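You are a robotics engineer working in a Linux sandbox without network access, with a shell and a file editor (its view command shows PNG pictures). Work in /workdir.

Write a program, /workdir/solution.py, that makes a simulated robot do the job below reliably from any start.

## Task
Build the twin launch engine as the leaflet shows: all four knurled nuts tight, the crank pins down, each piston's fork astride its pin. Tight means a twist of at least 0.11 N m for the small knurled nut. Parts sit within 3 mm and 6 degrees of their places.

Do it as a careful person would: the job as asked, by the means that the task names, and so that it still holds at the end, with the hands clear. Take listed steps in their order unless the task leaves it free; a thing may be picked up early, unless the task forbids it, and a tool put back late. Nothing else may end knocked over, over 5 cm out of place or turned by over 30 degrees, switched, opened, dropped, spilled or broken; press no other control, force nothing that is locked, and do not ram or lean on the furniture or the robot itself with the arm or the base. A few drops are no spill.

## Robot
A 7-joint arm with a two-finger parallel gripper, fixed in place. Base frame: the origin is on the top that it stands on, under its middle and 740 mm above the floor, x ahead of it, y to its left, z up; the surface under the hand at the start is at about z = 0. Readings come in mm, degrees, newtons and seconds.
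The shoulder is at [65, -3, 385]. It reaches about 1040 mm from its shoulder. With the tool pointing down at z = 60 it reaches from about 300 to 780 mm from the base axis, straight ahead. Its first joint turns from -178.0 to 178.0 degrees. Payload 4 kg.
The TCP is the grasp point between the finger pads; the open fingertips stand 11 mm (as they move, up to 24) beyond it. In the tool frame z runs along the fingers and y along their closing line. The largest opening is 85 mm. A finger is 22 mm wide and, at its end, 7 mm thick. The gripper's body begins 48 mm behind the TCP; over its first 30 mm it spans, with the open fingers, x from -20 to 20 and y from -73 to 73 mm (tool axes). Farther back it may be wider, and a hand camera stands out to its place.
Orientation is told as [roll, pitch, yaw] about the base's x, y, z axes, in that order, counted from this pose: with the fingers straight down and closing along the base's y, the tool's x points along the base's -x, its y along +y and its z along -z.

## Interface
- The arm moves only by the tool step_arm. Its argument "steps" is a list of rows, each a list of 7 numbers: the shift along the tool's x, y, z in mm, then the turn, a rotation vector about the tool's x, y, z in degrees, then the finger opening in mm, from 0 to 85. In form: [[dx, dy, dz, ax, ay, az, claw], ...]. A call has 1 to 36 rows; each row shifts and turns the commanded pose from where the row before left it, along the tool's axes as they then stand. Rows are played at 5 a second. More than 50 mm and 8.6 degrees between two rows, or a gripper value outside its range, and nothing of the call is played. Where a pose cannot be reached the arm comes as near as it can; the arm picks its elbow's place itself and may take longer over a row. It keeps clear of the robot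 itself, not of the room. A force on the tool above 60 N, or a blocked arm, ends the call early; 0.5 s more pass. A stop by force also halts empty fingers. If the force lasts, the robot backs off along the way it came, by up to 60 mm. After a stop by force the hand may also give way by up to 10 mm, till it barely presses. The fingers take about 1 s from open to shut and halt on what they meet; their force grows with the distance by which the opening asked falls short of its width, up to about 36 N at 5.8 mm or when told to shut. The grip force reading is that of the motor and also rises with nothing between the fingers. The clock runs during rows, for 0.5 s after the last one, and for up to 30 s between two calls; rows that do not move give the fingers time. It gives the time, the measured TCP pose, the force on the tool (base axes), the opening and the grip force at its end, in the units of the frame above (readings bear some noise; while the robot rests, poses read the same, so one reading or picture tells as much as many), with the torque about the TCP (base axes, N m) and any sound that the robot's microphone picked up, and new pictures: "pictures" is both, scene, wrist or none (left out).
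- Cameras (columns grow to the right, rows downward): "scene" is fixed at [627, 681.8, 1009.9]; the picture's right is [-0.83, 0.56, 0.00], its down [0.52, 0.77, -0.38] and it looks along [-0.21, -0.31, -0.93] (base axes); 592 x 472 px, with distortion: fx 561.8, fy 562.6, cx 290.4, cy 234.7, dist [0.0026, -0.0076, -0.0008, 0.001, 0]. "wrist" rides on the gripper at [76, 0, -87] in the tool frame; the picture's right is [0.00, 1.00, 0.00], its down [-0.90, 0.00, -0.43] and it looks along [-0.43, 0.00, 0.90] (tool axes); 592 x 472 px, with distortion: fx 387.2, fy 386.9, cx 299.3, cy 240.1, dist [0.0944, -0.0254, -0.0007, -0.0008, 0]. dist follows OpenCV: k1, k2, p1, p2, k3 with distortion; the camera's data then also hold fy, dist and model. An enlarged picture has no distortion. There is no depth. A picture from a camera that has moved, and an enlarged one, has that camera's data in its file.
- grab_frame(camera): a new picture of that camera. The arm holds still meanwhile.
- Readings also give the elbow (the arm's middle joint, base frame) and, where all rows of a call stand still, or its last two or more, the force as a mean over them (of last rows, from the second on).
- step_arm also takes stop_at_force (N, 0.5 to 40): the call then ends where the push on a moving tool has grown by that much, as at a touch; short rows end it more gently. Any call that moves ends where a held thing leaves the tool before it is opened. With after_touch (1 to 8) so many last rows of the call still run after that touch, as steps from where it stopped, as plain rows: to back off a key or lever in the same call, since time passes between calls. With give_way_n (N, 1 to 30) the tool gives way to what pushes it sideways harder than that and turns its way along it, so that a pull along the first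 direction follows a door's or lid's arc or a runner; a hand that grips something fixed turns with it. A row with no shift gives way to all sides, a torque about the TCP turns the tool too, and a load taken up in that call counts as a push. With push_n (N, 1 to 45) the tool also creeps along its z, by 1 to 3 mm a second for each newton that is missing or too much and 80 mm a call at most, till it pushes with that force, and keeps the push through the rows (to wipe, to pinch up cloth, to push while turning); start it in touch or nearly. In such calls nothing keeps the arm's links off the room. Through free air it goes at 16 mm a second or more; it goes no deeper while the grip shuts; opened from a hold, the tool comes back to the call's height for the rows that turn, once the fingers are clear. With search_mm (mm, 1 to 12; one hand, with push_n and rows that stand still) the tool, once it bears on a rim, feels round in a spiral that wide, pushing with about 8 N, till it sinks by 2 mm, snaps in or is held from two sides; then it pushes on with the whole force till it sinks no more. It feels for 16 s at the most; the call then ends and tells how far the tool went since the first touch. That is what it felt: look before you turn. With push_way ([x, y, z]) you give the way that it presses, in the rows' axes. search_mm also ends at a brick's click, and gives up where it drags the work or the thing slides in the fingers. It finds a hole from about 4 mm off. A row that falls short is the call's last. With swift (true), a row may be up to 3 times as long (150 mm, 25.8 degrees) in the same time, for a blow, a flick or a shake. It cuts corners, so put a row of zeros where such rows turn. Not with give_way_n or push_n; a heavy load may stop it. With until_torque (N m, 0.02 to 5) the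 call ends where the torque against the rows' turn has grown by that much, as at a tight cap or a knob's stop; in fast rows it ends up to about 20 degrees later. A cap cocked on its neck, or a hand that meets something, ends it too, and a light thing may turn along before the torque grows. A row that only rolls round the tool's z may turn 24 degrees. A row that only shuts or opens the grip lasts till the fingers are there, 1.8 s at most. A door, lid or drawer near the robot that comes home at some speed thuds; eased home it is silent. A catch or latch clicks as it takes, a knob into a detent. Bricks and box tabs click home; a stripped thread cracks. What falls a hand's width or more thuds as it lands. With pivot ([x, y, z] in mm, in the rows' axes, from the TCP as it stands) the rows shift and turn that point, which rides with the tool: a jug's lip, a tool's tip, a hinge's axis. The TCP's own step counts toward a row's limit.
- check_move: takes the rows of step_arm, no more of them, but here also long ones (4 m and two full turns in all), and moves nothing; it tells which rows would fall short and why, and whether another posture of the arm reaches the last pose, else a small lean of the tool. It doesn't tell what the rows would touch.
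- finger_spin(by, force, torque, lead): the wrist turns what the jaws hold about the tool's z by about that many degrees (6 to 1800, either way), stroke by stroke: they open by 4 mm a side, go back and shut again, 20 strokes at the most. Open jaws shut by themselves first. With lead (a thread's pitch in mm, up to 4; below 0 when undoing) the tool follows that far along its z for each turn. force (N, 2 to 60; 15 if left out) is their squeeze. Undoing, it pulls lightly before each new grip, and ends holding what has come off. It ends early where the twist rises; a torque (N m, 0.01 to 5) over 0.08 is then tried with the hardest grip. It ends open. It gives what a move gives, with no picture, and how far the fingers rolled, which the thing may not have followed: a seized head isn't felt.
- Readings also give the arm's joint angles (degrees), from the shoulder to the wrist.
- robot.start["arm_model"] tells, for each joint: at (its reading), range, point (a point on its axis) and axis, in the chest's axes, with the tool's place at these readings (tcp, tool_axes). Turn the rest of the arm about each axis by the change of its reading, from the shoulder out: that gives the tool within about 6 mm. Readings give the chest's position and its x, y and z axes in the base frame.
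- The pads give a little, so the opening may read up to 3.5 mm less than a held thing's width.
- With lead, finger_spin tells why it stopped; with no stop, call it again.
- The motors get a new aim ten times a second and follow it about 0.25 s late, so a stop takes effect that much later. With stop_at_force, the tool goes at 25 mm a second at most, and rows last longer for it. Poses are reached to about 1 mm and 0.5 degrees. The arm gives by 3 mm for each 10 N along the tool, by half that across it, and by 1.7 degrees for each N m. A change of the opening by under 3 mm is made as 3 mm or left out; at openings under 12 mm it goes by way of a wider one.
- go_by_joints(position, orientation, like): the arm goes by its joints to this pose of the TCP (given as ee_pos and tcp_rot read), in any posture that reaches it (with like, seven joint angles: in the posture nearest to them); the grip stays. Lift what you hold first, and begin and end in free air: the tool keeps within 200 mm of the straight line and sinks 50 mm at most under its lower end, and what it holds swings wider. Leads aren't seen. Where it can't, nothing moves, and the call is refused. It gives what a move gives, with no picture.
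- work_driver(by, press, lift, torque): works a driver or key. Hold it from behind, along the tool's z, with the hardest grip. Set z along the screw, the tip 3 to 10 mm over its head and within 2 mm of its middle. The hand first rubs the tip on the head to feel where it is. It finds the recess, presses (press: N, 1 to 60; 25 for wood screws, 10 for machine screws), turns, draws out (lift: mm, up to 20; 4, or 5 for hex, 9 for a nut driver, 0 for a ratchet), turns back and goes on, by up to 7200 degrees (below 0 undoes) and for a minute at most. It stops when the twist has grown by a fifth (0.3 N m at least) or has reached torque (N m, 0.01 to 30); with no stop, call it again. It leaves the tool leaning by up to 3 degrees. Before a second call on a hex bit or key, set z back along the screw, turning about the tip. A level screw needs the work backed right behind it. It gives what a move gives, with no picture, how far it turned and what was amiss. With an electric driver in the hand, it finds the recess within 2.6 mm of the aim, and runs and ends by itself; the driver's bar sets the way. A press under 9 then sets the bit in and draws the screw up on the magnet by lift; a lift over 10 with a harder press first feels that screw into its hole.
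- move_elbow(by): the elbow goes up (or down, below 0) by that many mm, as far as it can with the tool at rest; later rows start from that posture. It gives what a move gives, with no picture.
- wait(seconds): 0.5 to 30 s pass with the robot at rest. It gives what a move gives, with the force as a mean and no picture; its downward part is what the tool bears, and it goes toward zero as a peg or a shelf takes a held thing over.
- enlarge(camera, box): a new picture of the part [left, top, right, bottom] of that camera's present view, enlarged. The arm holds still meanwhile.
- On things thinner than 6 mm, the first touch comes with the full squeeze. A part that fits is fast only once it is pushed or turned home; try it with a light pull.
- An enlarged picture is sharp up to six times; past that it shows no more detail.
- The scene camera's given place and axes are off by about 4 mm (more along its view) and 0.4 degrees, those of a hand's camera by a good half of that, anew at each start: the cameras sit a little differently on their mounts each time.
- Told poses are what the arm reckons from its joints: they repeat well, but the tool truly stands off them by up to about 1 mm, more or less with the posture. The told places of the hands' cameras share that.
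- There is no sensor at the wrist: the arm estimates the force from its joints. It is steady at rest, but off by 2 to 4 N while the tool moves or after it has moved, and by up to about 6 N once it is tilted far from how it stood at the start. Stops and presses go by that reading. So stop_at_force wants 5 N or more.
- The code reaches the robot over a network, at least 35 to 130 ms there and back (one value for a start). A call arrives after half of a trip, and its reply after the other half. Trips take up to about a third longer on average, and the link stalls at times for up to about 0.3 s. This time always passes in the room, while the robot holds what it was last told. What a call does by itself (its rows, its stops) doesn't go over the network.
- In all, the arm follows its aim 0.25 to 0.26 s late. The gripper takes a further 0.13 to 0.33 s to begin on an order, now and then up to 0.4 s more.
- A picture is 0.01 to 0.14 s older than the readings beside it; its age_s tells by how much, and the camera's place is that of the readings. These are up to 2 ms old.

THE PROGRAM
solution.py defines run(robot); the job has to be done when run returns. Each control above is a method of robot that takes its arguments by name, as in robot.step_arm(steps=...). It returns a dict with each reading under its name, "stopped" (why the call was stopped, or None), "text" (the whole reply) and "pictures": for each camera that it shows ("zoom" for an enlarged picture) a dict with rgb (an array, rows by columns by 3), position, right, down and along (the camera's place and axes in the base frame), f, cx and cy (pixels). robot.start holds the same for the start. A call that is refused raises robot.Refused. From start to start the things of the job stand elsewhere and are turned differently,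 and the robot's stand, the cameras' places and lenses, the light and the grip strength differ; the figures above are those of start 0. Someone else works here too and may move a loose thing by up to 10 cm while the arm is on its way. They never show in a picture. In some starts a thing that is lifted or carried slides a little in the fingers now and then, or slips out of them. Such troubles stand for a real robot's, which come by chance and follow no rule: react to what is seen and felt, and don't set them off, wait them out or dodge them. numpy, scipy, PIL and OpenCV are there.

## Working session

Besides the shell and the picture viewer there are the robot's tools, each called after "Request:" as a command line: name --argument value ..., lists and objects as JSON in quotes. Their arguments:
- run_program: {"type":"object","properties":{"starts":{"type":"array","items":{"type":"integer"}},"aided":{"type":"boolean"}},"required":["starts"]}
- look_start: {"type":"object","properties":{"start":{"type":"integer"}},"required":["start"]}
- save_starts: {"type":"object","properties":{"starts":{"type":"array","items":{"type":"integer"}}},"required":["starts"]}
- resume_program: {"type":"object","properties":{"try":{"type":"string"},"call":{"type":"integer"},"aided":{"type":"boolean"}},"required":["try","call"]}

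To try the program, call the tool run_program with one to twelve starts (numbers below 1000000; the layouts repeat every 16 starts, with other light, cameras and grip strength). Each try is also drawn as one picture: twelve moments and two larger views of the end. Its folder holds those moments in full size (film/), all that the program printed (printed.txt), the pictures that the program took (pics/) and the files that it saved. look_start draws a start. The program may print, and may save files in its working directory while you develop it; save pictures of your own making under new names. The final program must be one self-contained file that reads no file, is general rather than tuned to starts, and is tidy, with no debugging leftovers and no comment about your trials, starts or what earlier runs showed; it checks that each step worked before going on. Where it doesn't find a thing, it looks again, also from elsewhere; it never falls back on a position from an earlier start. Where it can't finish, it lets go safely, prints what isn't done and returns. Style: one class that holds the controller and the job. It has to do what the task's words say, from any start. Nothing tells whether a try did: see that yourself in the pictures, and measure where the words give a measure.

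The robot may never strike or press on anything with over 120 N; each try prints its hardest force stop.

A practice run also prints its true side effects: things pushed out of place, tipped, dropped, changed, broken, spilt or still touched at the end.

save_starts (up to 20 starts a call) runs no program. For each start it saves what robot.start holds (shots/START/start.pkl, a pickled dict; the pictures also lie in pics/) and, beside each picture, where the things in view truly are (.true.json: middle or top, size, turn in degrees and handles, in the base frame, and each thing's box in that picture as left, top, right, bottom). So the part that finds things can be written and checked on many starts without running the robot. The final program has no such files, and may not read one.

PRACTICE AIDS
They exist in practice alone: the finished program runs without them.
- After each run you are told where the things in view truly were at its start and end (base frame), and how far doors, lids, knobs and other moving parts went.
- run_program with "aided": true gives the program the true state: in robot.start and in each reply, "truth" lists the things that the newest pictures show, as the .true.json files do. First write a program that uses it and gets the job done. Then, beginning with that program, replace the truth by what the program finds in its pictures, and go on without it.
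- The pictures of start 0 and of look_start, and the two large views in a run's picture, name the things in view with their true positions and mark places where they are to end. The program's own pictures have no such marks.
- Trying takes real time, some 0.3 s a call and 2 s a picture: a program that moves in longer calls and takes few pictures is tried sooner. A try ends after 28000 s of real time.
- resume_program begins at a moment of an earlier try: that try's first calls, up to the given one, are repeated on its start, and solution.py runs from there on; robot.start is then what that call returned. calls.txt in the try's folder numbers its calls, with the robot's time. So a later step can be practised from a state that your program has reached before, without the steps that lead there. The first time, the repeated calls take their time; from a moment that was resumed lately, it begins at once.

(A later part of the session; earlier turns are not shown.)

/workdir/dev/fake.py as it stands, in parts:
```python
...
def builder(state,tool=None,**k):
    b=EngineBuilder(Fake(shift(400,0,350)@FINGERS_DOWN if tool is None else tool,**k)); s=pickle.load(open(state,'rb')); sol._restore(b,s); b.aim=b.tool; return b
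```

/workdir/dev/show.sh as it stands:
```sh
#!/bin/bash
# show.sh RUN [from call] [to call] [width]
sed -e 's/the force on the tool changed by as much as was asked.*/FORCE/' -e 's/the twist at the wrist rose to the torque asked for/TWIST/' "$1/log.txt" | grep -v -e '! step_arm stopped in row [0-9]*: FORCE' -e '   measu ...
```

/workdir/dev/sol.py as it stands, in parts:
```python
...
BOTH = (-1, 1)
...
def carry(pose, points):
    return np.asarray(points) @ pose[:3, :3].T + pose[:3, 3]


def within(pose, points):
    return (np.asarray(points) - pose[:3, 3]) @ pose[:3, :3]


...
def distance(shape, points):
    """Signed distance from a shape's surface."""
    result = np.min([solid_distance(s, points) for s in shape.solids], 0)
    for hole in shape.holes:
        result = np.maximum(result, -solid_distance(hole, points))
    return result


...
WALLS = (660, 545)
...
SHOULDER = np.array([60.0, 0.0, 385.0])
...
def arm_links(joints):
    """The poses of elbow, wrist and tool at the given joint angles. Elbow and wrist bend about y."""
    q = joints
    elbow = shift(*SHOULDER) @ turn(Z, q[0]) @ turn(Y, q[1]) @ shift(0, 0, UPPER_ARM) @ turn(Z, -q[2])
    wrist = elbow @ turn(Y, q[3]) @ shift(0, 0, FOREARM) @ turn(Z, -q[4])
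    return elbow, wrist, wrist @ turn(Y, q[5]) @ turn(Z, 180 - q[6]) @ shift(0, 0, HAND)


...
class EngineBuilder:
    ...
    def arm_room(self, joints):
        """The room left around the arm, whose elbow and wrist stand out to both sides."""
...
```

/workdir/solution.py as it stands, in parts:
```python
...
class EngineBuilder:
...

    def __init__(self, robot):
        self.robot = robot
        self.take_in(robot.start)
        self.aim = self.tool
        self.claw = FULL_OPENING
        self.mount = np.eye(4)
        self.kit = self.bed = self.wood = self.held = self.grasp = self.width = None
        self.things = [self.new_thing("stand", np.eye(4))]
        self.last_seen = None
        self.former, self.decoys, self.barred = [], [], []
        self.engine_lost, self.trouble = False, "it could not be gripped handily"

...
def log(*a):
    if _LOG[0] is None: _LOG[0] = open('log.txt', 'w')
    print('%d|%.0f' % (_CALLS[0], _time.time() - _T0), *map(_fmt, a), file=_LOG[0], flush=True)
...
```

```bash
cd /workdir; dev/show.sh runs/057_start107 520 580 150 | head -30; echo; dev/show.sh runs/057_start99 700 750 170 | head -30; echo;  dev/show.sh runs/057_start106 255 290 150 | head -24
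```

```text
523   pre 0.56 1.00 [-0.23 0.34 0.00]
525   closed 16.80 16.90 39.70
528   hand 16.80 0.58 1.00 (0 0 0) [-0.31 0.26 0.25] [-0.00 -0.23 -0.00]
529   ref 4 [29.0 46.0 -5.00 77.0 22.0 60.0 79.0] [71.0 62.0 -22.0 112.0 -110.0 -96.0 1.00]
534   hand 16.80 0.62 0.98 (0 0 0) [0.06 0.02 -0.13] [-0.00 -1.92 -0.01]
535   guide 0.37 892.13 [-1.23 2.06 0.01]
538   hand 16.80 0.62 0.98 (0 0 0) [-0.01 -0.01 -0.00] [-0.00 -0.10 -0.00]
539   guide 0.38 871.04 [-1.29 2.26 0.01]
540 TROUBLE the engine is not where it was
540 == seat nut [62.0 21.0 83.7]
541   ref 4 [71.0 64.0 -21.0 111.0 -110.0 -97.0 0.00] [41.0 33.0 0.00 93.0 0.00 55.0 49.0]
551   engine 0.45 [-0.04 -0.32 -0.00] [0.00 0.00 -0.02]
551   ref 4 [29.0 52.0 0.00 61.0 -1.00 82.0 -28.0] [9.00 77.0 -0.00 68.0 -39.0 104.0 159.0]
556   hand 16.80 0.66 0.40 (0 0 0) [0.01 0.00 0.04] [-0.01 0.10 -0.04]
557   guide 0.43 383.92 [-1.06 0.63 0.00]
560   hand 16.80 0.67 0.74 (0 0 0) [-0.01 0.00 0.02] [-0.01 0.02 -0.03]
561   guide 0.47 367.69 [-0.94 0.55 0.00]
565   stop [-0.05 -0.05 0.01] (-3.40 5.60 -3.20)
565   home nut -0.05 [-0.05 -0.05 0.01] (-3.40 5.60 -3.20)
570   guide 0.45 730.81 [-0.79 0.29 0.00]
570   sits 0.54 0.37 [0.25 -0.43 0.35] 0.61 0.52 0.54 0.54 97.19
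576   nut 0.57 5.81 [-1.18 -0.63 41.2] (-0.40 1.20 -1.30)
580   nut 0.59 5.12 [0.15 -0.22 23.7] (0.70 -0.40 0.00)

707 inspect cylinder 2 [67.7 119.1 13.19] 0.02 0.59 0.59 (1.27 0.51)
707 plan (2.01 True 37 49 15.01)
711   pre 0.53 0.93 [0.51 0.15 0.00]
713   closed 36.80 37 31.00
716   hand 36.80 0.63 0.87 (0 5 0) [2.88 0.52 9.09] [-0.78 -0.13 0.21]
717    ! step_arm stopped in row 5: the held thing left the tool; the commanded pose is now the measured one
717   slip 15.60 1.30 [67.0 119.2 109.0]
717 TROUBLE the cylinder slipped out of the fingers
717 == seat cylinder [-24.0 0.00 127.3]
742 inspect cylinder 2 [66.0 124.3 12.89] 57.79 0.63 0.87 (0.59 0.20)
742 plan (7.00 True 37 49 24.23)
746   pre 0.54 0.92 [-0.25 -0.13 0.01]
748   closed 36.80 37 31.60

256   closed 16.80 16.90 38.80
259   hand 16.80 0.46 1.00 (0 0 0) [-0.67 0.31 0.49] [0.10 0.13 -0.00]
264   hand 16.80 0.48 1.00 (0 0 0) [0.56 0.06 -0.66] [0.02 0.69 -0.00]
265   guide 0.42 1621.15 [-0.28 0.31 0.00]
268   hand 16.80 0.51 1.00 (0 0 0) [-0.15 -0.00 0.20] [0.02 -0.06 -0.00]
269   guide 0.42 1523.27 [-0.13 0.17 0.00]
272 TROUBLE the nut did not go home
272 == seat nut [-62.0 -21.0 83.7]
277   hand 16.80 0.50 1.00 (0 0 0) [0.18 0.01 -0.26] [0.00 -0.04 -0.00]
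278   guide 0.41 1658.87 [-0.03 0.03 0.00]
281   hand 16.80 0.51 1.00 (0 0 0) [-0.14 -0.03 0.19] [-0.02 0.03 0.00]
282   guide 0.40 1519.60 [-0.40 0.24 -0.00]
285    ! step_arm the tool went since the first touch: [-0.4, -0.1, -0.1] | stopped in row 3: it sank and bears again, or is held from two sides; the 
286   stop [-0.12 -0.07 0.36] (0.50 0.40 0.00)
287   home nut -0.66 [0.19 -0.05 0.66] (-0.60 0.40 4.40)
```

```bash
cd /workdir/dev; export OMP_NUM_THREADS=1 OPENBLAS_NUM_THREADS=1; cat > t_lean3.py <<'E'
from fake import *
import sys
def show(state,q):
    b=builder(state); q=np.array(q,float); e,w,t=arm_links(q)
    print(state,'room',b.arm_room(q),'elbow',within(b.kit,e[:3,3]).round(),'wrist',within(b.kit,w[:3,3]).round(),'tool',within(b.kit,t[:3,3]).round(), 'base wrist', w[:3,3].round(), 'base elbow',e[:3,3].round())
    rails = [np.linspace(carry(e, 45 * side * Y), w[:3, 3], 8) for side in BOTH]
    spine = np.vstack([carry(w, [-25 * Y, 25 * Y]),w[None,:3,3],np.linspace(SHOULDER, e[:3, 3], 9)[4:], *rails,  carry(t, [-270 * Z, -230 * Z])])
    for th in b.things:
        d=distance(th.shape,within(th.pose,spine))
        if d.min()<110: print('  ',th.kind, d.min().round(), d.argmin(), d[:3].round(), within(th.pose,spine[d.argmin()]).round())
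    print('   walls',(WALLS - within(b.kit, spine)[:, :2]).min(0), 'z', spine[:,2].min())
show(sorted(glob.glob('../runs/057_start108/state_*.pkl'))[5],[-68,85,-38,93,-12,65,141])
show(sorted(glob.glob('../runs/057_start100/state_*.pkl'))[2],[71,66,1,125,-92,-48,-13])
show('../runs/056_start97/state_0882.pkl',[ 79.5,58.7,0,118.5,-81.5,-58.8,3.9])
E
python t_lean3.py; for r in 034_start22 039_start52 039_start60 045_start60; do grep -m2 leant ../runs/$r/log.txt | cut -c1-140; done
```

```text
../runs/057_start108/state_0268.pkl room -16.945210619362655 elbow [-103.  441.  422.] wrist [-183.  265.  174.] tool [25. 50. 94.] base wrist [ 398. -321.  174.] base elbow [ 217. -389.  422.]
   leaflet 43.0 12 [45. 89. 67.] [-117.  122.  268.]
   walls [569.83  69.88] z 153.16715273616788
../runs/057_start100/state_0134.pkl room -4.143086562257274 elbow [551. -19. 556.] wrist [520.  33. 248.] tool [289. -25.  50.] base wrist [170. 305. 248.] base elbow [185. 364. 556.]
   sill 46.0 18 [185. 183. 184.] [571.   9. 468.]
   walls [ 68.84 391.23] z 196.67239029531362
../runs/056_start97/state_0882.pkl room -0.8789918885424868 elbow [ 30. 294. 604.] wrist [ 45. 292. 290.] tool [ 43.  26. 131.] base wrist [128. 369. 290.] base elbow [126. 354. 604.]
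   stand 105.0 3 [215. 255. 235.] [ 93. 177. 494.]
   leaflet 61.0 0 [61. 66. 63.] [-67. 115. 288.]
   walls [590.24 206.43] z 248.950037204338
836|1273    ! go_by_joints the wrist leant on something, up to 29 N | stops so far: 1 | stopped: the arm was blocked; the commanded pose is 
837|1274    ! step_arm the wrist leant on something, up to 8 N | stops so far: 1
183|383    ! step_arm the forearm leant on something, up to 54 N | hardest press of base, trunk or arm so far: 43 N | stops so far: 1 | stop
184|432    ! step_arm the forearm leant on something, up to 13 N | hardest press of base, trunk or arm so far: 43 N | stops so far: 1
482|876    ! wait the forearm leant on something, up to 4 N
476|3    ! step_arm the upper arm leant on something, up to 57 N | hardest press of base, trunk or arm so far: 56 N | stops so far: 1 | stop
477|4    ! step_arm the upper arm leant on something, up to 49 N | hardest press of base, trunk or arm so far: 56 N | stops so far: 2 | stop
```

```bash
cd /workdir; cp -r src bak/src_057; grep -h "heard" runs/05[5-7]*/log.txt | sed -e 's/.*heard: \([a-z, ]*\).*/\1/' | sort | uniq -c; grep -h "finger_spin" runs/057*/log.txt | sed -e 's/.*strokes: [0-9]*//' | sort | uniq -c; sed -n 1,99p src/10_head.py; cat src/60_find.py
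```

```text
      2 thud
     12 thud 
     48  | stopped: the twist at the wrist rose to the torque asked for
"""Builds the twin launch engine: finds each part with the cameras, plans a grip and fits it.

Lengths are in mm, angles in degrees, poses are 4 x 4 matrices in the robot's base frame.
"""
import itertools
from functools import lru_cache
from types import SimpleNamespace as Record

import cv2
import numpy as np
from scipy import ndimage
from scipy.linalg import block_diag
from scipy.spatial.transform import Rotation

X, Y, Z = np.eye(3)
BOTH = (-1, 1)


# ---------------------------------------------------------------- poses

def shift(*vector):
    pose = np.eye(4)
    pose[:3, 3] = vector
    return pose


def turn(axis, angle):
    pose = np.eye(4)
    pose[:3, :3] = cv2.Rodrigues(np.asarray(axis, float) * np.radians(angle))[0]
    return pose


def frame(position, axes):
    pose = shift(*position)
    pose[:3, :3] = axes
    return pose


def inverse(pose):
    return frame(-pose[:3, 3] @ pose[:3, :3], pose[:3, :3].T)


def carry(pose, points):
    return np.asarray(points) @ pose[:3, :3].T + pose[:3, 3]


def within(pose, points):
    return (np.asarray(points) - pose[:3, 3]) @ pose[:3, :3]


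def turn_vector(axes):
    return np.degrees(Rotation.from_matrix(axes).as_rotvec())


def nudged(pose, step):
    """The pose shifted by step[:3] and turned about its origin by step[3:] (radians)."""
    return frame(pose[:3, 3] + step[:3], cv2.Rodrigues(np.array(step[3:], float))[0] @ pose[:3, :3])


def length(vectors):
    return np.sqrt(np.einsum("...i,...i", vectors, vectors))


def unit(vectors):
    return vectors / (length(vectors)[..., None] + 1e-12)


def angle_between(a, b):
    return np.degrees(np.arccos(np.clip(np.dot(a, b), -1, 1)))


def tilt_of(poses):
    """How far the z axes of poses are from pointing straight down."""
    return np.degrees(np.arccos(np.clip(-poses[..., 2, 2], -1, 1)))


def grid(*ranges):
    return np.stack(np.meshgrid(*ranges, indexing="ij"), -1).reshape(-1, len(ranges))


# ---------------------------------------------------------------- solids

def rod(colour, radius, low, high, at=(0, 0), axis=2, bevel=0.0):
    """A cylinder along one axis. The colour "hole" cuts; a bevel below 0 is a countersink."""
    axes = np.roll(np.eye(3), axis + 1, 0)
    return Record(colour=colour, round=True, bevel=bevel, pose=frame(axes @ [*at, (low + high) / 2], axes),
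                  half=np.array([radius, radius, abs(high - low) / 2]))


def box(colour, x, y, z, pose=np.eye(4)):
    """A block. Each extent is a (low, high) pair or a half width."""
    ends = np.array([e if isinstance(e, tuple) else (-e, e) for e in (x, y, z)], float)
    return Record(colour=colour, round=False, bevel=0.0, pose=pose @ shift(*ends.mean(1)),
                  half=np.abs(ends[:, 1] - ends[:, 0]) / 2)


def solid_distance(solid, points):
    axes = solid.pose[:3, :3].T
    local = np.abs(axes @ points.T - axes @ solid.pose[:3, 3:])

    # ------------------------------------------------------------ finding the kit

    def spot_kit(self, view):
        """The kit's rough pose if this picture shows it."""
        whole = make_shape(SHAPES["bed"].solids[:5] + SHAPES["board"].solids + SHAPES["rests"].solids, 3.0)
        offsets = grid(*[np.arange(-48, 49, 4)] * 2, [0])
        found = []
        for middle in red_patches(view, 40)[:3]:
            poses = [shift(*middle[:2], 0) @ turn(Z, yaw) for yaw in range(0, 360, 2)]
            for pose in best_of(sweep([view], whole, poses, offsets, 4, 250), poses, offsets, 3):
                found.append(fit([view], whole, pose, prior=leeway((20, 20, 1), (0.02, 0.02, 5)), reaches=(8, 5, 3)))
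        best = max(found, key=lambda result: result.score, default=None)
        return best.pose if best and best.score > 0.33 else None

    def find_kit(self):
        """Finds the engine bed, and calibrates the hand camera on it."""
        self.rise(400)
        scene = self.snap(camera="scene")
        pose = self.spot_kit(scene)
        for heading in (15, 50, -20, 80, -50):
            place = turn(Z, heading)
            if pose is None and self.look_from(carry(place, [420, 0, 560]), carry(place, [520, 0, 0])):
                pose = self.spot_kit(self.snap())
        if pose is None:
            raise InterruptedError("the engine bed was not found")
        self.place_kit(pose, [scene])
        bed, views, target = SHAPES["bed"], [], carry(pose, 50 * Z)
        for yaw, height in zip(np.arange(0, 360, 60), (225, 340) * 3):
            if self.look_from(target + carry(turn(Z, yaw), [-0.4 * height, 0, height]), target, [yaw]):
                views.append(self.snap_thing(self.bed))
        level = leeway((10, 10, 0.01), (0.01, 0.01, 2))
        rough = max((fit(views, bed, shift(x, y, -pose[2, 3]) @ pose, prior=level, reaches=(6, 5))
                     for x, y in grid([-7, 0, 7], [-7, 0, 7])), key=lambda result: result.score)
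        found = fit(views, bed, rough.pose, (), leeway((4, 4, 0.3), (0.005, 0.005, 1.2)), (5, 4, 3, 2, 1, 0.4), True)
        log("kit", found.score, found.pose[:3, 3], found.mount[:3, 3], turn_vector(found.mount[:3, :3]))
        if found.score < 0.3:
            raise InterruptedError("the engine bed could not be measured")
        self.mount = found.mount
        self.place_kit(found.pose, [scene, self.snap(camera="scene")])

    def place_kit(self, pose, views):
        """Enters the kit, with its tall parts in their holders till they have been looked for."""
        self.kit = pose
        self.things[1:] = [self.new_thing(kind, pose) for kind in ("bed", "board", "rests", "sill")]
        self.bed = self.things[1]
        self.things.append(self.new_thing("leaflet", find_leaflet(views, pose)))
        self.things += [self.new_thing(kind, pose @ shift(*at)) for kind, at in STOWED]

    # ------------------------------------------------------------ finding the parts

    def overview(self):
        """Pictures that show every place of the work area from at least two sides."""
        views, stations = [], np.arange(-380, 381, 190)
        for side, stations in ((70, stations), (-130, stations[::-1])):
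            for station in stations:
                target = carry(self.kit, [station, -10, 0])
                wanted = carry(self.kit, [station, side, 450])
                inward = unit((SHOULDER - wanted) * (1, 1, 0))
                if any(self.look_from(wanted + drawn * inward, target) for drawn in (0, 50, -50, 100, 160)):
                    views += [self.snap(carry(self.kit, grid([station - 115, station + 115], across, [0, 40])))
                              for across in ([-240, 0], [-10, 230])]
        return views

    def views_around(self, place, half=140):
        """Pictures of the surroundings of a place from three sides."""
        views = []
        for _ in range(3):
            if self.look_at(place * (1, 1, 0) + grid([-40, 40], [-40, 40], [20]), 2.8 * half, views):
                views += [self.snap(place * (1, 1, 0) + grid([-8 * a, half * a], [-8 * b, half * b], [0, 40]))
                          for a in BOTH for b in BOTH]
        return views

    def missing(self):
        counts = {kind: part.count - sum(t.kind == kind for t in self.things) for kind, part in PARTS.items()}
        return {kind: count for kind, count in counts.items() if count > 0}

    def forget(self, thing):
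        self.things = [other for other in self.things if other is not thing]
        self.former.append(thing)

    def lose(self, thing, how):
        """Gives up what is known of a part's place, and interrupts whatever was going on."""
        self.forget(thing)
        self.held, self.last_seen = None, thing.pose[:3, 3]
        raise InterruptedError(f"the {thing.kind} {how}")

    def doubt(self, thing, why):
        """Loses a part, and trusts its place less when it is searched for."""
        self.decoys.append(carry(thing.pose, thing.shape.middle))
        self.lose(thing, why)

    def roll_call(self, views):
        """Forgets the loose parts that are no longer where the pictures should show them."""
        for thing in self.loose():
            shown = best_views(views, carry(thing.pose, thing.shape.middle), self.others(thing), 3)
            if shown and thing is not self.held:
                found = judge(shown, thing.shape, thing.pose, self.others(thing), self.wood, leeway(1.5, 2), (2.5, 1))
                if found.extent > 4 * thing.shape.radius and (found.worth < 0.17 or found.colour < 0.2):
                    log("gone", thing.kind, found.score, found.colour, found.extent)
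                    self.forget(thing)

    def search(self, views, levels):
        """Looks for the missing parts in the pictures: the large ones, and those that lie plainly, first."""
        self.roll_call(views)
        area = chart(views, self.things, self.kit, self.wood, levels)
        if area.cloth.sum() > 3000 and not any(thing.kind == "cloth" for thing in self.things):
            low, high = np.percentile(grid(*AREA)[area.cloth.ravel()], (6, 94), axis=0)
            folds = make_shape([box("cloth", (low[0], high[0]), (low[1], high[1]), (0, 20))], 8.0)
            self.things.append(self.new_thing("cloth", self.kit, folds))
        for odd, least in ((False, 0.36), (True, 0.33), (True, 0.2)):
            for kind, count in self.missing().items():
                for found in self.candidates(views, area, kind, odd):
                    if count and found.worth > least and self.can_lie(SHAPES[kind], found.pose):
                        log("found", kind, within(self.kit, found.middle), lean_of(kind, found.pose), found.score, found.colour)
                        self.things.append(self.new_thing(kind, found.pose))
                        taken = np.zeros_like(area.cloth)
                        taken[cell_of(within(self.kit, carry(found.pose, SHAPES[kind].points)))] = True
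                        taken = ndimage.binary_dilation(taken, iterations=3)
                        area.busy[:, taken], area.unseen[:, taken], count = 0, True, count - 1

    def can_lie(self, shape, pose, skip=None):
        """Whether a part could rest so: over the table, on something, and in nothing."""
        points = carry(pose, shape.points[::2])
        rooms, middle = self.room(points, skip, 9.0), carry(pose, shape.middle)
        rivals = [t for t in self.others(skip) if t.shape is shape or t.kind in PARTS and t.seat is None]
        apart = all((distance(rival.shape, within(rival.pose, points)) < 1).mean() < 0.1 for rival in rivals)
        return apart and within(self.kit, middle)[1] > AREA[1][0] and rooms.min() < 7 and np.percentile(rooms, 10) > -3

    def candidates(self, views, area, kind, odd):
        """The poses at which the pictures may show a kind of part, the best first."""
        shape, results = SHAPES[kind], []
        known = [thing for thing in self.others(None) if thing.kind != "cloth"]
        guesses = []
        for thing in [thing for thing in self.former if thing.kind == kind][-3:]:
            guesses += [(0.7, thing.pose), *nudged_poses(views, thing, known)]
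        for spot, oddly in itertools.product(spots_in(area), {False, odd}):
            guesses += likely_poses(views, kind, spot, area, known, self.kit, oddly)
        tried = []
        for rough, pose in sorted(guesses, key=lambda guess: -guess[0]):
            middle = carry(pose, shape.middle)
            if rough > 0.42 and len(tried) < 4 * PARTS[kind].count + 6 + 4 * len(area.levels) and sum(length(middle - m) < 10 for m in tried) < 2 + odd:
                tried.append(middle)
                found = judge(best_views(views, middle, known, 4), shape, pose, known, self.wood,
                              leeway(4, 10), (3, 1.5, 0.8))
                found.middle = carry(found.pose, shape.middle)
                shown = found.extent / (shape.step * (len(shape.edges) + len(shape.flanks)))
                found.worth *= min(1, 1.2 * shown ** 0.5)
                found.worth *= 0.7 ** sum(length(found.middle - place) < 10 for place in self.decoys)
                if found.colour > 0.25:
                    results.append(found)
        return sorted(results, key=lambda result: (0.2 - result.worth) * result.extent ** 0.5)

    def survey(self, levels=GROUND):
        views = self.overview()
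        if self.wood is None:
            self.wood = wood_colour(views, self.kit)
        self.search(views, levels)

    def look_for_missing(self):
        """Searches around where a part was last seen, then everywhere, while one is unaccounted for."""
        place, self.last_seen = self.last_seen, None
        self.rise(self.aim[2, 3] + 30)
        self.set_claw(FULL_OPENING)
        if place is not None:
            over_engine = length(within(self.kit, place)[:2]) < 170
            self.search(self.views_around(place), GROUND + ENGINE_LEVELS * bool(over_engine))
        if self.missing():
            self.survey(GROUND + ENGINE_LEVELS)

    def measure(self, thing, views):
        """The best fit of a loose part near its known place, in its known attitude or another one."""
        shape, others = thing.shape, self.others(thing)
        middle = carry(thing.pose, shape.middle)
        turns = [np.eye(4)]
        if shape.radius < 40:
            turns += [turn(thing.pose[:3, 1], 180)] + [turn(way, 18 * side) for way in (X, Y) for side in BOTH]
        starts = [shift(*middle) @ turned @ shift(*-middle) @ thing.pose for turned in turns]
        if thing.kind == "crank":
            starts = [thing.pose @ turn(Z, end) @ turn(X, roll) for end in (0, 180) for roll in (0, -40, 40, 180)]
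        fits = [judge(views, shape, start, others, self.wood, leeway(4, 12), COARSE) for start in starts]
        if max(found.worth for found in fits) < 0.47:
            spot = within(self.kit, middle) * (1, 1, carry(thing.pose, shape.edges)[:, 2].min() > 22)
            guesses = nudged_poses(views, thing, others)
            for odd in (False, True):
                guesses += likely_poses(views, thing.kind, spot, None, others, self.kit, odd)
            fits += [judge(views, shape, start, others, self.wood, leeway(4, 12), COARSE) for _, start in guesses]
        log("  measure", [round(f.worth, 2) for f in fits])
        best = max(fits, key=lambda found: (found.worth - 0.2) * found.extent)
        level = squared(thing.kind, best.pose)
        if level is not None:
            in_slot = thing.kind == "piston" and level[2, 2] > 0.9
            level = frame(level[:3, 3], self.kit[:3, :3]) if in_slot else level
            level = judge(views, shape, level, others, self.wood, leeway(10, 0.02) if in_slot else LEVEL, FINE)
            best = level if level.worth > (0.8 if in_slot else 0.92) * best.worth else best
        return best

    def close_views(self, thing):
        """Close pictures of a part from two sides."""
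        views, points = [], carry(thing.pose, thing.shape.points)
        for _ in range(2):
            if self.look_at(points, 165 + thing.shape.radius, views, thing):
                views.append(self.snap_thing(thing, 9))
        return views

    def inspect(self, thing):
        """Measures a loose part by a close look."""
        views = self.close_views(thing)
        if not views:
            raise InterruptedError(f"the camera could not be brought to the {thing.kind}")
        found = self.measure(thing, views)
        log("inspect", thing.kind, len(views), within(self.kit, found.pose[:3, 3]), lean_of(thing.kind, found.pose), found.score, found.colour, misfit(thing.kind, found.pose, thing.pose))
        if found.worth < 0.3 or not self.can_lie(thing.shape, found.pose, thing):
            self.doubt(thing, "is no longer where it was")
        thing.pose = found.pose
        self.former.append(self.new_thing(thing.kind, thing.pose))
```

```bash
cd /workdir; cat src/30_sight.py; sed -n 110,226p src/35_search.py
```

```text
# ---------------------------------------------------------------- pictures

def make_view(picture, mount=np.eye(4)):
    """A picture with its camera's pose and the edge data that the fits use."""
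    left, _, right = np.linalg.svd(np.array([picture["right"], picture["down"], picture["along"]]).T)
    told = frame(picture["position"], left @ right)
    view = Record(rgb=picture["rgb"], told=told, pose=told @ mount, f=picture["f"], blockers=[],
                  centre=np.array([picture["cx"], picture["cy"]]), size=np.array(picture["rgb"].shape[1::-1]))
    smooth = cv2.GaussianBlur(np.sqrt(view.rgb.astype(np.float32) + 8), (0, 0), 0.9)
    gx, gy = cv2.Sobel(smooth, -1, 1, 0, scale=1 / 8), cv2.Sobel(smooth, -1, 0, 1, scale=1 / 8)
    view.tensor = np.dstack([(gx * gx - gy * gy).sum(2), 2 * (gx * gy).sum(2)])
    view.noise = max(0.04, float(np.sqrt(np.median((gx * gx + gy * gy).sum(2)))))
    view.gaps = view.tints = None
    return view


def project(view, points):
    local = within(view.pose, points)
    return local[..., :2] / np.maximum(local[..., 2:], 1.0) * view.f + view.centre


def inside(view, pixels, border=3):
    half = (view.size - 1) / 2
    return (np.abs(pixels[..., 0] - half[0]) < half[0] - border) & (np.abs(pixels[..., 1] - half[1]) < half[1] - border)


def pixels_per_mm(view, point):
    return view.f / length(point - view.pose[:3, 3])


def on_level(view, pixels, height):
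    """Where the rays through pixels meet a level plane."""
    ways = np.insert((np.asarray(pixels) - view.centre) / view.f, 2, 1, -1) @ view.pose[:3, :3].T
    return view.pose[:3, 3] + ways * (height - view.pose[2, 3]) / np.minimum(ways[..., 2:], -0.05)


def edge_gaps(view):
    """For eight edge directions, each pixel's distance from the nearest such edge."""
    if view.gaps is None:
        strength = np.sqrt(length(view.tensor)) / view.noise
        normal = np.arctan2(view.tensor[..., 1], view.tensor[..., 0]) / 2
        dx, dy = [(50 * strength * f(normal)).astype(np.int16) for f in (np.cos, np.sin)]
        edges = cv2.Canny(dx, dy, 140, 230, L2gradient=True) > 0
        bins = [edges & (np.cos(2 * (normal - k * np.pi / 8)) > 0.65) for k in range(8)]
        view.gaps = np.stack([4 * np.minimum(cv2.distanceTransform(np.uint8(~b), cv2.DIST_L2, 3), 63.75)
                              for b in bins]).astype(np.uint8)
    return view.gaps


def blocked(view, points, blockers, swell=0.0):
    """Which points are hidden from the camera by the given things or the view's own blockers."""
    result = np.zeros(len(points), bool)
    eye = view.pose[:3, 3]
    for thing, extra in [(t, swell) for t in blockers] + [(t, swell + 1) for t in view.blockers]:
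        result |= hidden(thing.shape, within(thing.pose, points), within(thing.pose, eye), extra)
    return result


def seen_edges(view, shape, pose, blockers, spacing=0.0):
    """The points, directions and spacing of the shape's edges that this view can show."""
    spacing = max(spacing, 2 / pixels_per_mm(view, carry(pose, shape.middle)))
    every = int(spacing / shape.step) | 1
    points, ways, shows = outline(shape, within(pose, view.pose[:3, 3]), every)
    points, ways = carry(pose, points[shows]), ways[shows[0]] @ pose[:3, :3].T
    shows = inside(view, project(view, points))
    shows[shows] = ~blocked(view, points[shows], blockers)
    return points[shows], ways[shows], shape.step * every


def find_edges(view, points, ways, spacing, reach):
    """Looks across each model edge, up to about reach mm, for the picture's three likeliest edges.

    Gives their offsets in mm and strengths, and the way in space that the offsets measure.
    """
    local = within(view.pose, points)
    scale = view.f / np.maximum(local[:, 2], 1.0)
    pixels = project(view, points)
    along = (project(view, points + 0.1 * ways) - pixels) * 10
    normal = unit(along)[:, ::-1] * (-1, 1)
    reach = max(reach * np.median(scale), 1.5)
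    steps = np.arange(-int(1.6 * reach) - 2, int(1.6 * reach) + 3)
    at = (pixels[:, None] + steps[:, None] * normal[:, None]).astype(np.float32)
    tensor = cv2.remap(view.tensor, at[..., 0], at[..., 1], cv2.INTER_LINEAR)
    nx, ny = normal[:, :1], normal[:, 1:]
    edge = np.sqrt(np.maximum(tensor[..., 0] * (nx * nx - ny * ny) + tensor[..., 1] * 2 * nx * ny, 0))
    before, here, after = edge[:, :-2], edge[:, 1:-1], edge[:, 2:]
    offset = steps[1:-1] + np.clip((before - after) / np.minimum(2 * (before - 2 * here + after), -1e-9), -0.5, 0.5)
    contrast = np.maximum(here - 1.5 * view.noise, 0) * ((here >= before) & (here > after))
    strength = contrast / (contrast + 0.25)
    best = np.arange(len(points))[:, None], np.argsort(-strength / (1 + (offset / reach) ** 2), 1)[:, :3]
    across = np.c_[normal, -(normal * local[:, :2]).sum(1) / np.maximum(local[:, 2], 1.0)] @ view.pose[:3, :3].T
    return Record(offset=offset[best] / scale[:, None], strength=strength[best], across=across,
                  extent=spacing * np.minimum(length(along) / scale, 1), blur=np.hypot(0.25, 0.7 / scale))


def best_step(rows, found, prior, strayed, reach):
    """The change of the unknowns that lays most model edges on found ones, tried from many sides.

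    Each row tells how an edge point moves across its edge with the unknowns.
    """
    offset, strength, extent, blur = (np.concatenate([getattr(f, name) for f in found])
                                      for name in ("offset", "strength", "extent", "blur"))
    scatter = np.linalg.inv(rows.T @ (rows * extent[:, None]) / (extent.sum() + 1) * 5 / reach ** 2 + prior)
    steps = np.random.default_rng(0).normal(size=(1 if reach < 0.5 else 16, len(prior)))
    steps = steps @ np.linalg.cholesky(scatter).T * (np.arange(len(steps)) > 0)[:, None]
    for width in reach * np.array([0.6, 0.45, 0.35, 0.25, 0.2, 0.15, 0.15]):
        miss = offset - (steps @ rows.T)[..., None]
        match = strength / (1 + miss ** 2 / (2 * blur ** 2 + width ** 2)[:, None]) ** 2
        share = match ** 3
        miss, match = (miss * share).sum(2) / (share.sum(2) + 1e-30), match.max(2)
        weight = match * extent / blur ** 2
        normal = (rows.T * weight[:, None]) @ rows + prior
        pull = (weight * miss) @ rows - (steps + strayed) @ prior
        steps = steps + np.linalg.solve(normal, pull[..., None])[..., 0]
    best = np.argmax(match @ extent - 0.25 * ((steps + strayed) @ prior * (steps + strayed)).sum(1))
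    return Record(step=steps[best], score=match[best] @ extent / (extent.sum() + 10), extent=extent.sum())


def leeway(position, tilt, axes=np.eye(3)):
    """A prior for fit(): how far (mm, degrees) a pose may stray along and about the given axes."""
    spreads = np.r_[np.broadcast_to(position, 3), np.radians(np.broadcast_to(tilt, 3))]
    both = np.kron(np.eye(2), axes)
    return both @ np.diag(spreads ** -2.0) @ both.T


FREE, LEVEL = leeway(10, 30), leeway(10, (0.02, 0.02, 30))
COARSE, FINE = (4, 2, 1, 0.4), (1.5, 0.8, 0.4)


def end_on(view, thing):
    """A prior that keeps a rod from sliding along itself in a view that can hardly tell whether it has."""
    sight = unit(carry(thing.pose, thing.shape.middle) - view.pose[:3, 3])
    spread = 0.08 + 40 * length(np.cross(sight, thing.pose[:3, 2])) ** 3
    return leeway((np.inf, np.inf, spread), np.inf, thing.pose[:3, :3])


def view_slack(view, point, calibrate):
    """A prior for a view's own shift. It is looser along the view, where a small error of size tells much."""
    way = point - view.pose[:3, 3]
    along = np.outer(unit(way), unit(way))
    return (np.eye(3) - along) / 0.5 ** 2 + along / (0.5 if calibrate else 0.008 * length(way)) ** 2


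def fit(views, shape, start, blockers=(), prior=FREE, reaches=FINE, calibrate=False):
    """Moves a shape till its edges lie on the pictures' edges.

    Each of several views may be shifted a little, since the arm stands off its told poses.
    To calibrate, the hand camera's seat on its mount is fitted too.
    """
    common = 12 if calibrate else 6
    slack = [view_slack(view, start[:3, 3], calibrate) for view in views if len(views) > 1]
    prior = block_diag(prior, *[leeway(2, 0.23)] * calibrate, *slack)
    unknowns = np.zeros(len(prior))
    result = Record(score=0.0, extent=0.0)
    for reach in reaches:
        pose, rows, found = nudged(start, unknowns[:6]), [], []
        for number, view in enumerate(views):
            own = slice(common + 3 * number, common + 3 * number + 3)
            if calibrate:
                view.pose = view.told @ nudged(np.eye(4), unknowns[6:12])
            points, ways, spacing = seen_edges(view, shape, shift(*unknowns[own]) @ pose if slack else pose,
                                               blockers, reach * (1 + calibrate))
            if len(points):
                found.append(find_edges(view, points, ways, spacing, reach))
                across = found[-1].across
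                local = across @ view.pose[:3, :3]
                rows.append(np.zeros((len(points), len(unknowns))))
                rows[-1][:, :6] = np.c_[across, np.cross(points - pose[:3, 3], across)]
                if calibrate:
                    rows[-1][:, 6:12] = -np.c_[local, np.cross(within(view.pose, points), local)]
                if slack:
                    rows[-1][:, own] = across
        if rows:
            result = best_step(np.vstack(rows), found, prior, unknowns, reach)
            unknowns += result.step
    result.pose = nudged(start, unknowns[:6])
    result.mount = nudged(np.eye(4), unknowns[6:12]) if calibrate else None
    return result


def sweep(views, shape, poses, offsets, tolerance, budget=120):
    """Rough edge score of every pose at every offset from it: an array, poses by offsets."""
    poses = np.asarray(poses)
    total, count = np.zeros((len(poses), len(offsets))), np.full((len(poses), 1), 0.3 * budget)
    every = max(1, (len(shape.edges) + len(shape.flanks)) // (2 * budget))
    middle = carry(poses[0], shape.middle)
    for view in views:
        gaps, scale = edge_gaps(view), pixels_per_mm(view, middle)
        worth = np.exp(-0.5 * (np.arange(256) / (4 * max(tolerance * scale, 1))) ** 2).astype(np.float32)
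        moves = np.round(project(view, middle + offsets) - project(view, middle)).astype(int) @ (1, view.size[0])
        points, ways, shows = outline(shape, [within(p, view.pose[:3, 3]) for p in poses], every)
        points = points @ poses[:, :3, :3].transpose(0, 2, 1) + poses[:, None, :3, 3]
        pixels = project(view, points)
        along = project(view, points + ways @ poses[:, :3, :3].transpose(0, 2, 1)) - pixels
        bins = np.round(np.arctan2(along[..., 0], -along[..., 1]) * 8 / np.pi).astype(int) % 8
        places = np.round(pixels).astype(int) @ (1, view.size[0]) + bins * view.size.prod()
        weights = np.float32(length(along) / scale * shows * inside(view, pixels))
        count += weights.sum(1, keepdims=True)
        for number, weight in enumerate(weights):
            used = weight > 0
            total[number] += weight[used] @ worth.take(gaps.take(places[number, used, None] + moves, mode="clip"))
    return total / count


def best_of(scores, poses, offsets, count):
    """The best offset of each of the count best poses."""
    return [shift(*offsets[scores[k].argmax()]) @ poses[k] for k in np.argsort(-scores.max(1))[:count]]


def red_patches(view, height):
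    """The middles of the picture's maroon patches on a level plane, the largest first."""
    red, green, blue = np.moveaxis(cv2.blur(view.rgb, (3, 3)).astype(float), 2, 0)
    labels, count = ndimage.label(ndimage.binary_closing((red > 1.7 * green + 8) & (red > 1.5 * blue), iterations=2))
    patches = []
    for number in range(1, count + 1):
        pixels = np.argwhere(labels == number)[:, ::-1]
        middle = on_level(view, pixels.mean(0), height)
        patches.append((len(pixels) / pixels_per_mm(view, middle) ** 2, middle))
    return [middle for area, middle in sorted(patches, key=lambda patch: -patch[0]) if area > 1500]

    labels, _ = ndimage.label(ndimage.binary_opening(yellow[0] > 0.3 * seen[0], np.ones((7, 7))))
    cloth = (labels > 0) & (np.bincount(labels.ravel())[labels] * CELL ** 2 > 5000)
    busy[:, ndimage.binary_dilation(ndimage.binary_fill_holes(cloth), iterations=3)] = 0
    busy -= ndimage.grey_opening(busy, (1, int(220 / CELL), 1))
    return Record(levels=np.array(levels), busy=busy, unseen=seen == 0, cloth=cloth)


def cell_of(points):
    return tuple(np.clip(np.round((points[..., k] - AREA[k][0]) / CELL), 0, len(AREA[k]) - 1).astype(int)
                 for k in (0, 1))


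def spots_in(area):
    """The places, in the kit's frame, where the maps show something: on the ground (z = 0) or the engine."""
    spots = np.zeros((0, 3))
    for height, busy in zip((0, *area.levels[1:]), area.busy):
        smooth, cells = ndimage.gaussian_filter(busy, 2.5).ravel(), grid(*AREA, [height])
        possible = (np.abs(cells[:, :2]) < (140, 90)).all(1) | (height == 0)
        for number in sorted(np.flatnonzero(possible & (smooth > 0.075)), key=lambda n: -smooth[n]):
            if (length((spots - cells[number]) * (1, 1, 2)) > 21).all():
                spots = np.vstack([spots, cells[number]])
    return spots


@lru_cache(None)
def attitudes(kind, odd):
    """How a part may lie, plainly or also oddly: poses with its middle over the origin and its foot at 0."""
    part, shape = PARTS[kind], SHAPES[kind]
    lengthwise = frame((0, 0, 0), np.roll(np.eye(3), -part.axis, 0)) if part.axis != 1 else turn(Z, -90)
    poses = []
    for pitch, roll in itertools.product(*part.lies_oddly) if odd else part.lies:
        span = 180 if part.ends_alike and pitch == 0 and roll % 180 == 0 else 360
        reach = shape.radius * (np.cos(np.radians(pitch)) if part.round else 1)
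        for yaw in np.linspace(0, span, int(np.radians(span) * reach / 4.5) + 1, endpoint=False):
            pose = turn(Z, yaw) @ turn(Y, -pitch) @ turn(X, roll) @ lengthwise @ shift(*-shape.middle)
            poses.append(shift(0, 0, -carry(pose, shape.edges)[:, 2].min()) @ pose)
    return np.array(poses)


def best_views(views, point, things, count):
    """The views that show a place, the most unlike ones first."""
    around = point + grid([-12, 12], [-12, 12], [0])
    rated = [(view, (inside(view, project(view, around), 12) & ~blocked(view, around, things)).mean())
             for view in views if inside(view, project(view, point))]
    chosen = []
    while rated and len(chosen) < count:
        ways = [unit(view.pose[:3, 3] - point) for view in chosen]
        worth = [share * min([length(unit(view.pose[:3, 3] - point) - way) + 0.05 for way in ways] + [0.5])
                 for view, share in rated]
        chosen.append(rated.pop(int(np.argmax(worth)))[0])
    return chosen


def covers(area, kind, poses, places):
    """Which poses of a part, at which places, lie on what the maps show."""
    shape, strides = SHAPES[kind], (len(AREA[1]), 1)
    marks = shape.edges[np.argsort(shape.edges[:, PARTS[kind].axis], kind="stable")]
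    marks = 0.2 * shape.middle + 0.8 * marks[np.linspace(0, len(marks) - 1, 14).astype(int)]
    marks = marks @ poses[:, :3, :3].transpose(0, 2, 1) + poses[:, None, :3, 3]
    level = np.abs(marks[..., 2:] + (places[0, 2] or BOARD_TOP) - area.levels).argmin(-1)
    at = (level * area.cloth.size + np.round(marks[..., :2] / CELL).astype(int) @ strides
          + np.dot(strides, cell_of(places))[:, None, None])
    filled = np.minimum(area.busy.take(at, mode="clip").astype(np.float32) / 0.06, 1)
    return (filled.mean(2) > 0.45) & (np.maximum(filled, area.unseen.take(at, mode="clip")).mean(2) > 0.82)


def likely_poses(views, kind, spot, area, things, kit, odd):
    """The poses of a part near a spot that a quick look favours, each with its rough score.

    The part lies on the ground there, or has its middle at the spot's height if that is above 0.
    """
    shape, poses = SHAPES[kind], attitudes(kind, odd)
    if spot[2]:
        poses, levels = np.array([shift(*-carry(pose, shape.middle)) @ pose for pose in poses]), (-5, 0, 5)
    else:
        ground = height_under(things, carry(kit, spot + grid([-20, 0, 20], [-20, 0, 20], [0])))
        levels = np.linspace(ground.min(), ground.max(), 1 + int((np.ptp(ground) + 3) / (6 if odd else 12)))
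    cells = grid(*[np.arange(-21, 22, 3.0 if shape.radius > 20 else 2.0)] * 2, [0])
    cells = cells[length(cells) < (22 if area else 10)]
    fits = covers(area, kind, poses, spot + cells) if area else np.ones((len(cells), len(poses)), bool)
    if not fits.any():
        return []
    offsets = np.vstack([cells[fits.any(1)] + level * Z for level in levels]) @ kit[:3, :3].T
    poses = kit @ shift(*spot) @ poses[fits.any(0)]
    views = best_views(views, carry(kit, spot if spot[2] else spot + 20 * Z), things, 3)
    scores = sweep(views, shape, poses, offsets, 1.6, 50)
    return list(zip(np.sort(scores.max(1))[::-1], best_of(scores, poses, offsets, 3 if area else 5)))


def nudged_poses(views, thing, things):
    """Likewise for a part that may have been shifted a little, or left leaning in its holder."""
    middle = carry(thing.pose, thing.shape.middle)
    foot = np.r_[middle[:2], carry(thing.pose, thing.shape.edges)[:, 2].min()]
    leans = range(-12, 13, 3) if middle[2] - foot[2] > 40 else [0]
    poses = [shift(*foot) @ turn(way, 1) @ shift(*-foot) @ thing.pose for way in grid(leans, leans, [0])]
    offsets = grid(*[np.arange(-20, 21, 2)] * 2, [0])
    scores = sweep(best_views(views, middle, things, 3), thing.shape, poses, offsets, 1.6, 50)
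    return list(zip(np.sort(scores.max(1))[::-1], best_of(scores, poses, offsets, 3)))


def height_under(things, points):
    """The height of the board, bed or mat at the points."""
    heights = np.zeros(len(points))
    for thing in things:
        for solid in thing.shape.solids[:2] if thing.kind in ("board", "bed") else ():
            local = within(thing.pose @ solid.pose, points)
            over = (np.abs(local[:, :2]) < solid.half[:2]).all(1)
            heights[over] = np.maximum(heights[over], solid.pose[2, 3] + solid.half[2])
    return heights


def judge(views, shape, pose, things, wood, prior, reaches):
    """A fit, with its worth by edges and colours."""
    found = fit(views, shape, pose, things, prior, reaches)
    found.colour = colour_match(views, shape, found.pose, things, wood)
    found.worth = found.score * min(1.0, 0.45 + found.colour)
    return found
```

```bash
cd /workdir; sed -n 254,290p src/70_job.py
```

```text
        return self.bed.pose[:3, :3] @ seat.way

    def engine_shape(self, things):
        """One shape, in the engine's frame, for some of the things that make up the engine."""
        return make_shape([Record(**{**vars(solid), "pose": inverse(self.bed.pose) @ thing.pose @ solid.pose})
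                           for thing in things for solid in thing.shape.solids + thing.shape.holes], 1.3)

    def find_engine(self):
        """Measures anew where the bed, which is loose on the board, stands."""
        views, points = [], carry(self.bed.pose, self.bed.shape.points)
        for _ in range(3):
            if self.look_at(points, 330, views, self.bed):
                views.append(self.snap_thing(self.bed, 60))
        bed, level = self.bed, leeway((10, 10, 0.01), (0.01, 0.01, 4))
        poses, offsets = [bed.pose @ turn(Z, yaw) for yaw in range(-30, 31, 3)], grid(*[np.arange(-104, 105, 4)] * 2, [0])
        starts = [bed.pose] + best_of(sweep(views, bed.shape, poses, offsets, 4, 250), poses, offsets, 4)
        found = max((fit(views, bed.shape, start, self.others(bed), level, (6, *COARSE)) for start in starts),
                    key=lambda result: result.score)
        log("  engine", found.score, within(self.kit, found.pose[:3, 3]), turn_vector(found.pose[:3, :3] @ self.kit[:3, :3].T))
        if found.score < 0.25:
            raise InterruptedError("the engine bed could not be measured")
        pose = shift(*found.pose[:3, 3]) @ turn(Z, np.degrees(np.arctan2(found.pose[1, 0], found.pose[0, 0])))
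        for thing in self.things:
            if thing.seat:
                thing.pose = pose @ inverse(self.bed.pose) @ thing.pose
        self.bed.pose, self.engine_lost = pose, False

    def sight_engine(self, seat):
        """The engine's pose, going by the parts around a seat as the camera now sees them."""
        engine, guides = self.bed.pose, [thing for kind in seat.guides for thing in self.fitted(kind)]
        view = self.snap(carry(engine @ shift(*seat.pose[:2, 3], seat.mouth), grid([-55, 55], [-45, 45], [-25, 0])))
        others = [thing for thing in self.things if not any(thing is guide for guide in guides)]
        found = fit([view], self.engine_shape(guides), engine, others, leeway((2, 2, 0.005), 0.01), (3, *FINE))
        log("  guide", found.score, found.extent, within(engine, found.pose[:3, 3]))
        if found.score < 0.22 or length(found.pose[:2, 3] - engine[:2, 3]) > 2.5:
            self.engine_lost = True
            raise InterruptedError("the engine is not where it was")
```

```bash
cd /workdir; cat > dev/final.py <<'E'
import ast, glob, re, sys
text = "".join(open(f).read() for f in sorted(glob.glob('/workdir/src/*.py')))
lines = [l for l in text.split('\n') if not re.match(r'\s*log\(', l)]
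text = '\n'.join(lines)
text = re.sub(r'\n{4,}', '\n\n\n', text)
text = re.sub(r'\n\n+(# -{20,})', r'\n\n\n\1', text)
tree = ast.parse(text)
assert 'log(' not in text.replace('np.log(', '')
out = sys.argv[1] if len(sys.argv) > 1 else '/workdir/solution.py'
open(out, 'w').write(text)
for n, l in enumerate(text.split('\n'), 1):
    if len(l) > 120: print('LONG', n, len(l), l.strip()[:70])
names = [n.id for n in ast.walk(tree) if isinstance(n, ast.Name) and isinstance(n.ctx, ast.Load)] + [n.attr for n in ast.walk(tree) if isinstance(n, ast.Attribute) and isinstance(n.ctx, ast.Load)]
for node in ast.walk(tree):
    if isinstance(node, ast.FunctionDef):
        if node.name not in names and node.name not in ('run', '__init__'): print('UNUSED def', node.name)
        loads = {n.id for n in ast.walk(node) if isinstance(n, ast.Name) and isinstance(n.ctx, ast.Load)}
        stores = {n.id for n in ast.walk(node) if isinstance(n, ast.Name) and isinstance(n.ctx, ast.Store)} | {a.arg for a in node.args.args}
        for s in stores - loads - {'_', 'self'}: print('UNUSED var', node.name, s)
        if not ast.get_docstring(node) and node.end_lineno - node.lineno > 5: print('NODOC', node.name)
for node in tree.body:
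    if isinstance(node, ast.Assign):
        for n in ast.walk(node.targets[0]):
            if isinstance(n, ast.Name) and n.id not in names: print('UNUSED const', n.id)
for node in ast.walk(tree):
    if isinstance(node, ast.Attribute) and isinstance(node.ctx, ast.Store) and node.attr not in names: print('UNUSED attr', node.attr)
print(len(text.split('\n')), 'lines')
E
python dev/final.py /tmp/final.py
```

```text
LONG 875 121 least, total, yellow, seen = (layer.reshape(len(levels), len(AREA[0]),
LONG 1154 121 """A pose lifted to a height, in, out or aside so that the arm neither
LONG 1158 126 paths = [np.linspace(tool, shift(*drawn * inward) @ lifted, 6) for dra
LONG 1263 124 for cost, tool in self.eye_poses(eye, target, [heading + 180, heading 
LONG 1403 152 if rough > 0.42 and len(tried) < 4 * PARTS[kind].count + 6 + 4 * len(a
LONG 1555 121 if abs(x) < 9 and grip.contact[2] - 3 < z < min(grip.contact[2] + 3, t
LONG 1570 125 return sorted((Record(prior=priors[alike, number], number=number, grip
LONG 1701 121 rolls_off = PARTS[thing.kind].round * (upright < 0.7) * across * (with
LONG 1739 122 poses, offsets = [bed.pose @ turn(Z, yaw) for yaw in range(-30, 31, 3)
LONG 1795 126 self.call("step_arm", steps=[[0] * 7] * 3, push_n=8, search_mm=3, push
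LONG 1873 122 found = max((fit(views, crank.shape, engine @ seat.pose @ turn(X, roll
LONG 1945 122 return off < 3.5 and (best.worth > 0.2 and (askew < 6 or thing.kind ==
LONG 2010 122 engine = fit(views, self.bed.shape, self.bed.pose, self.others(self.be
NODOC solid_distance
NODOC __init__
UNUSED var true_crank last
2035 lines
```

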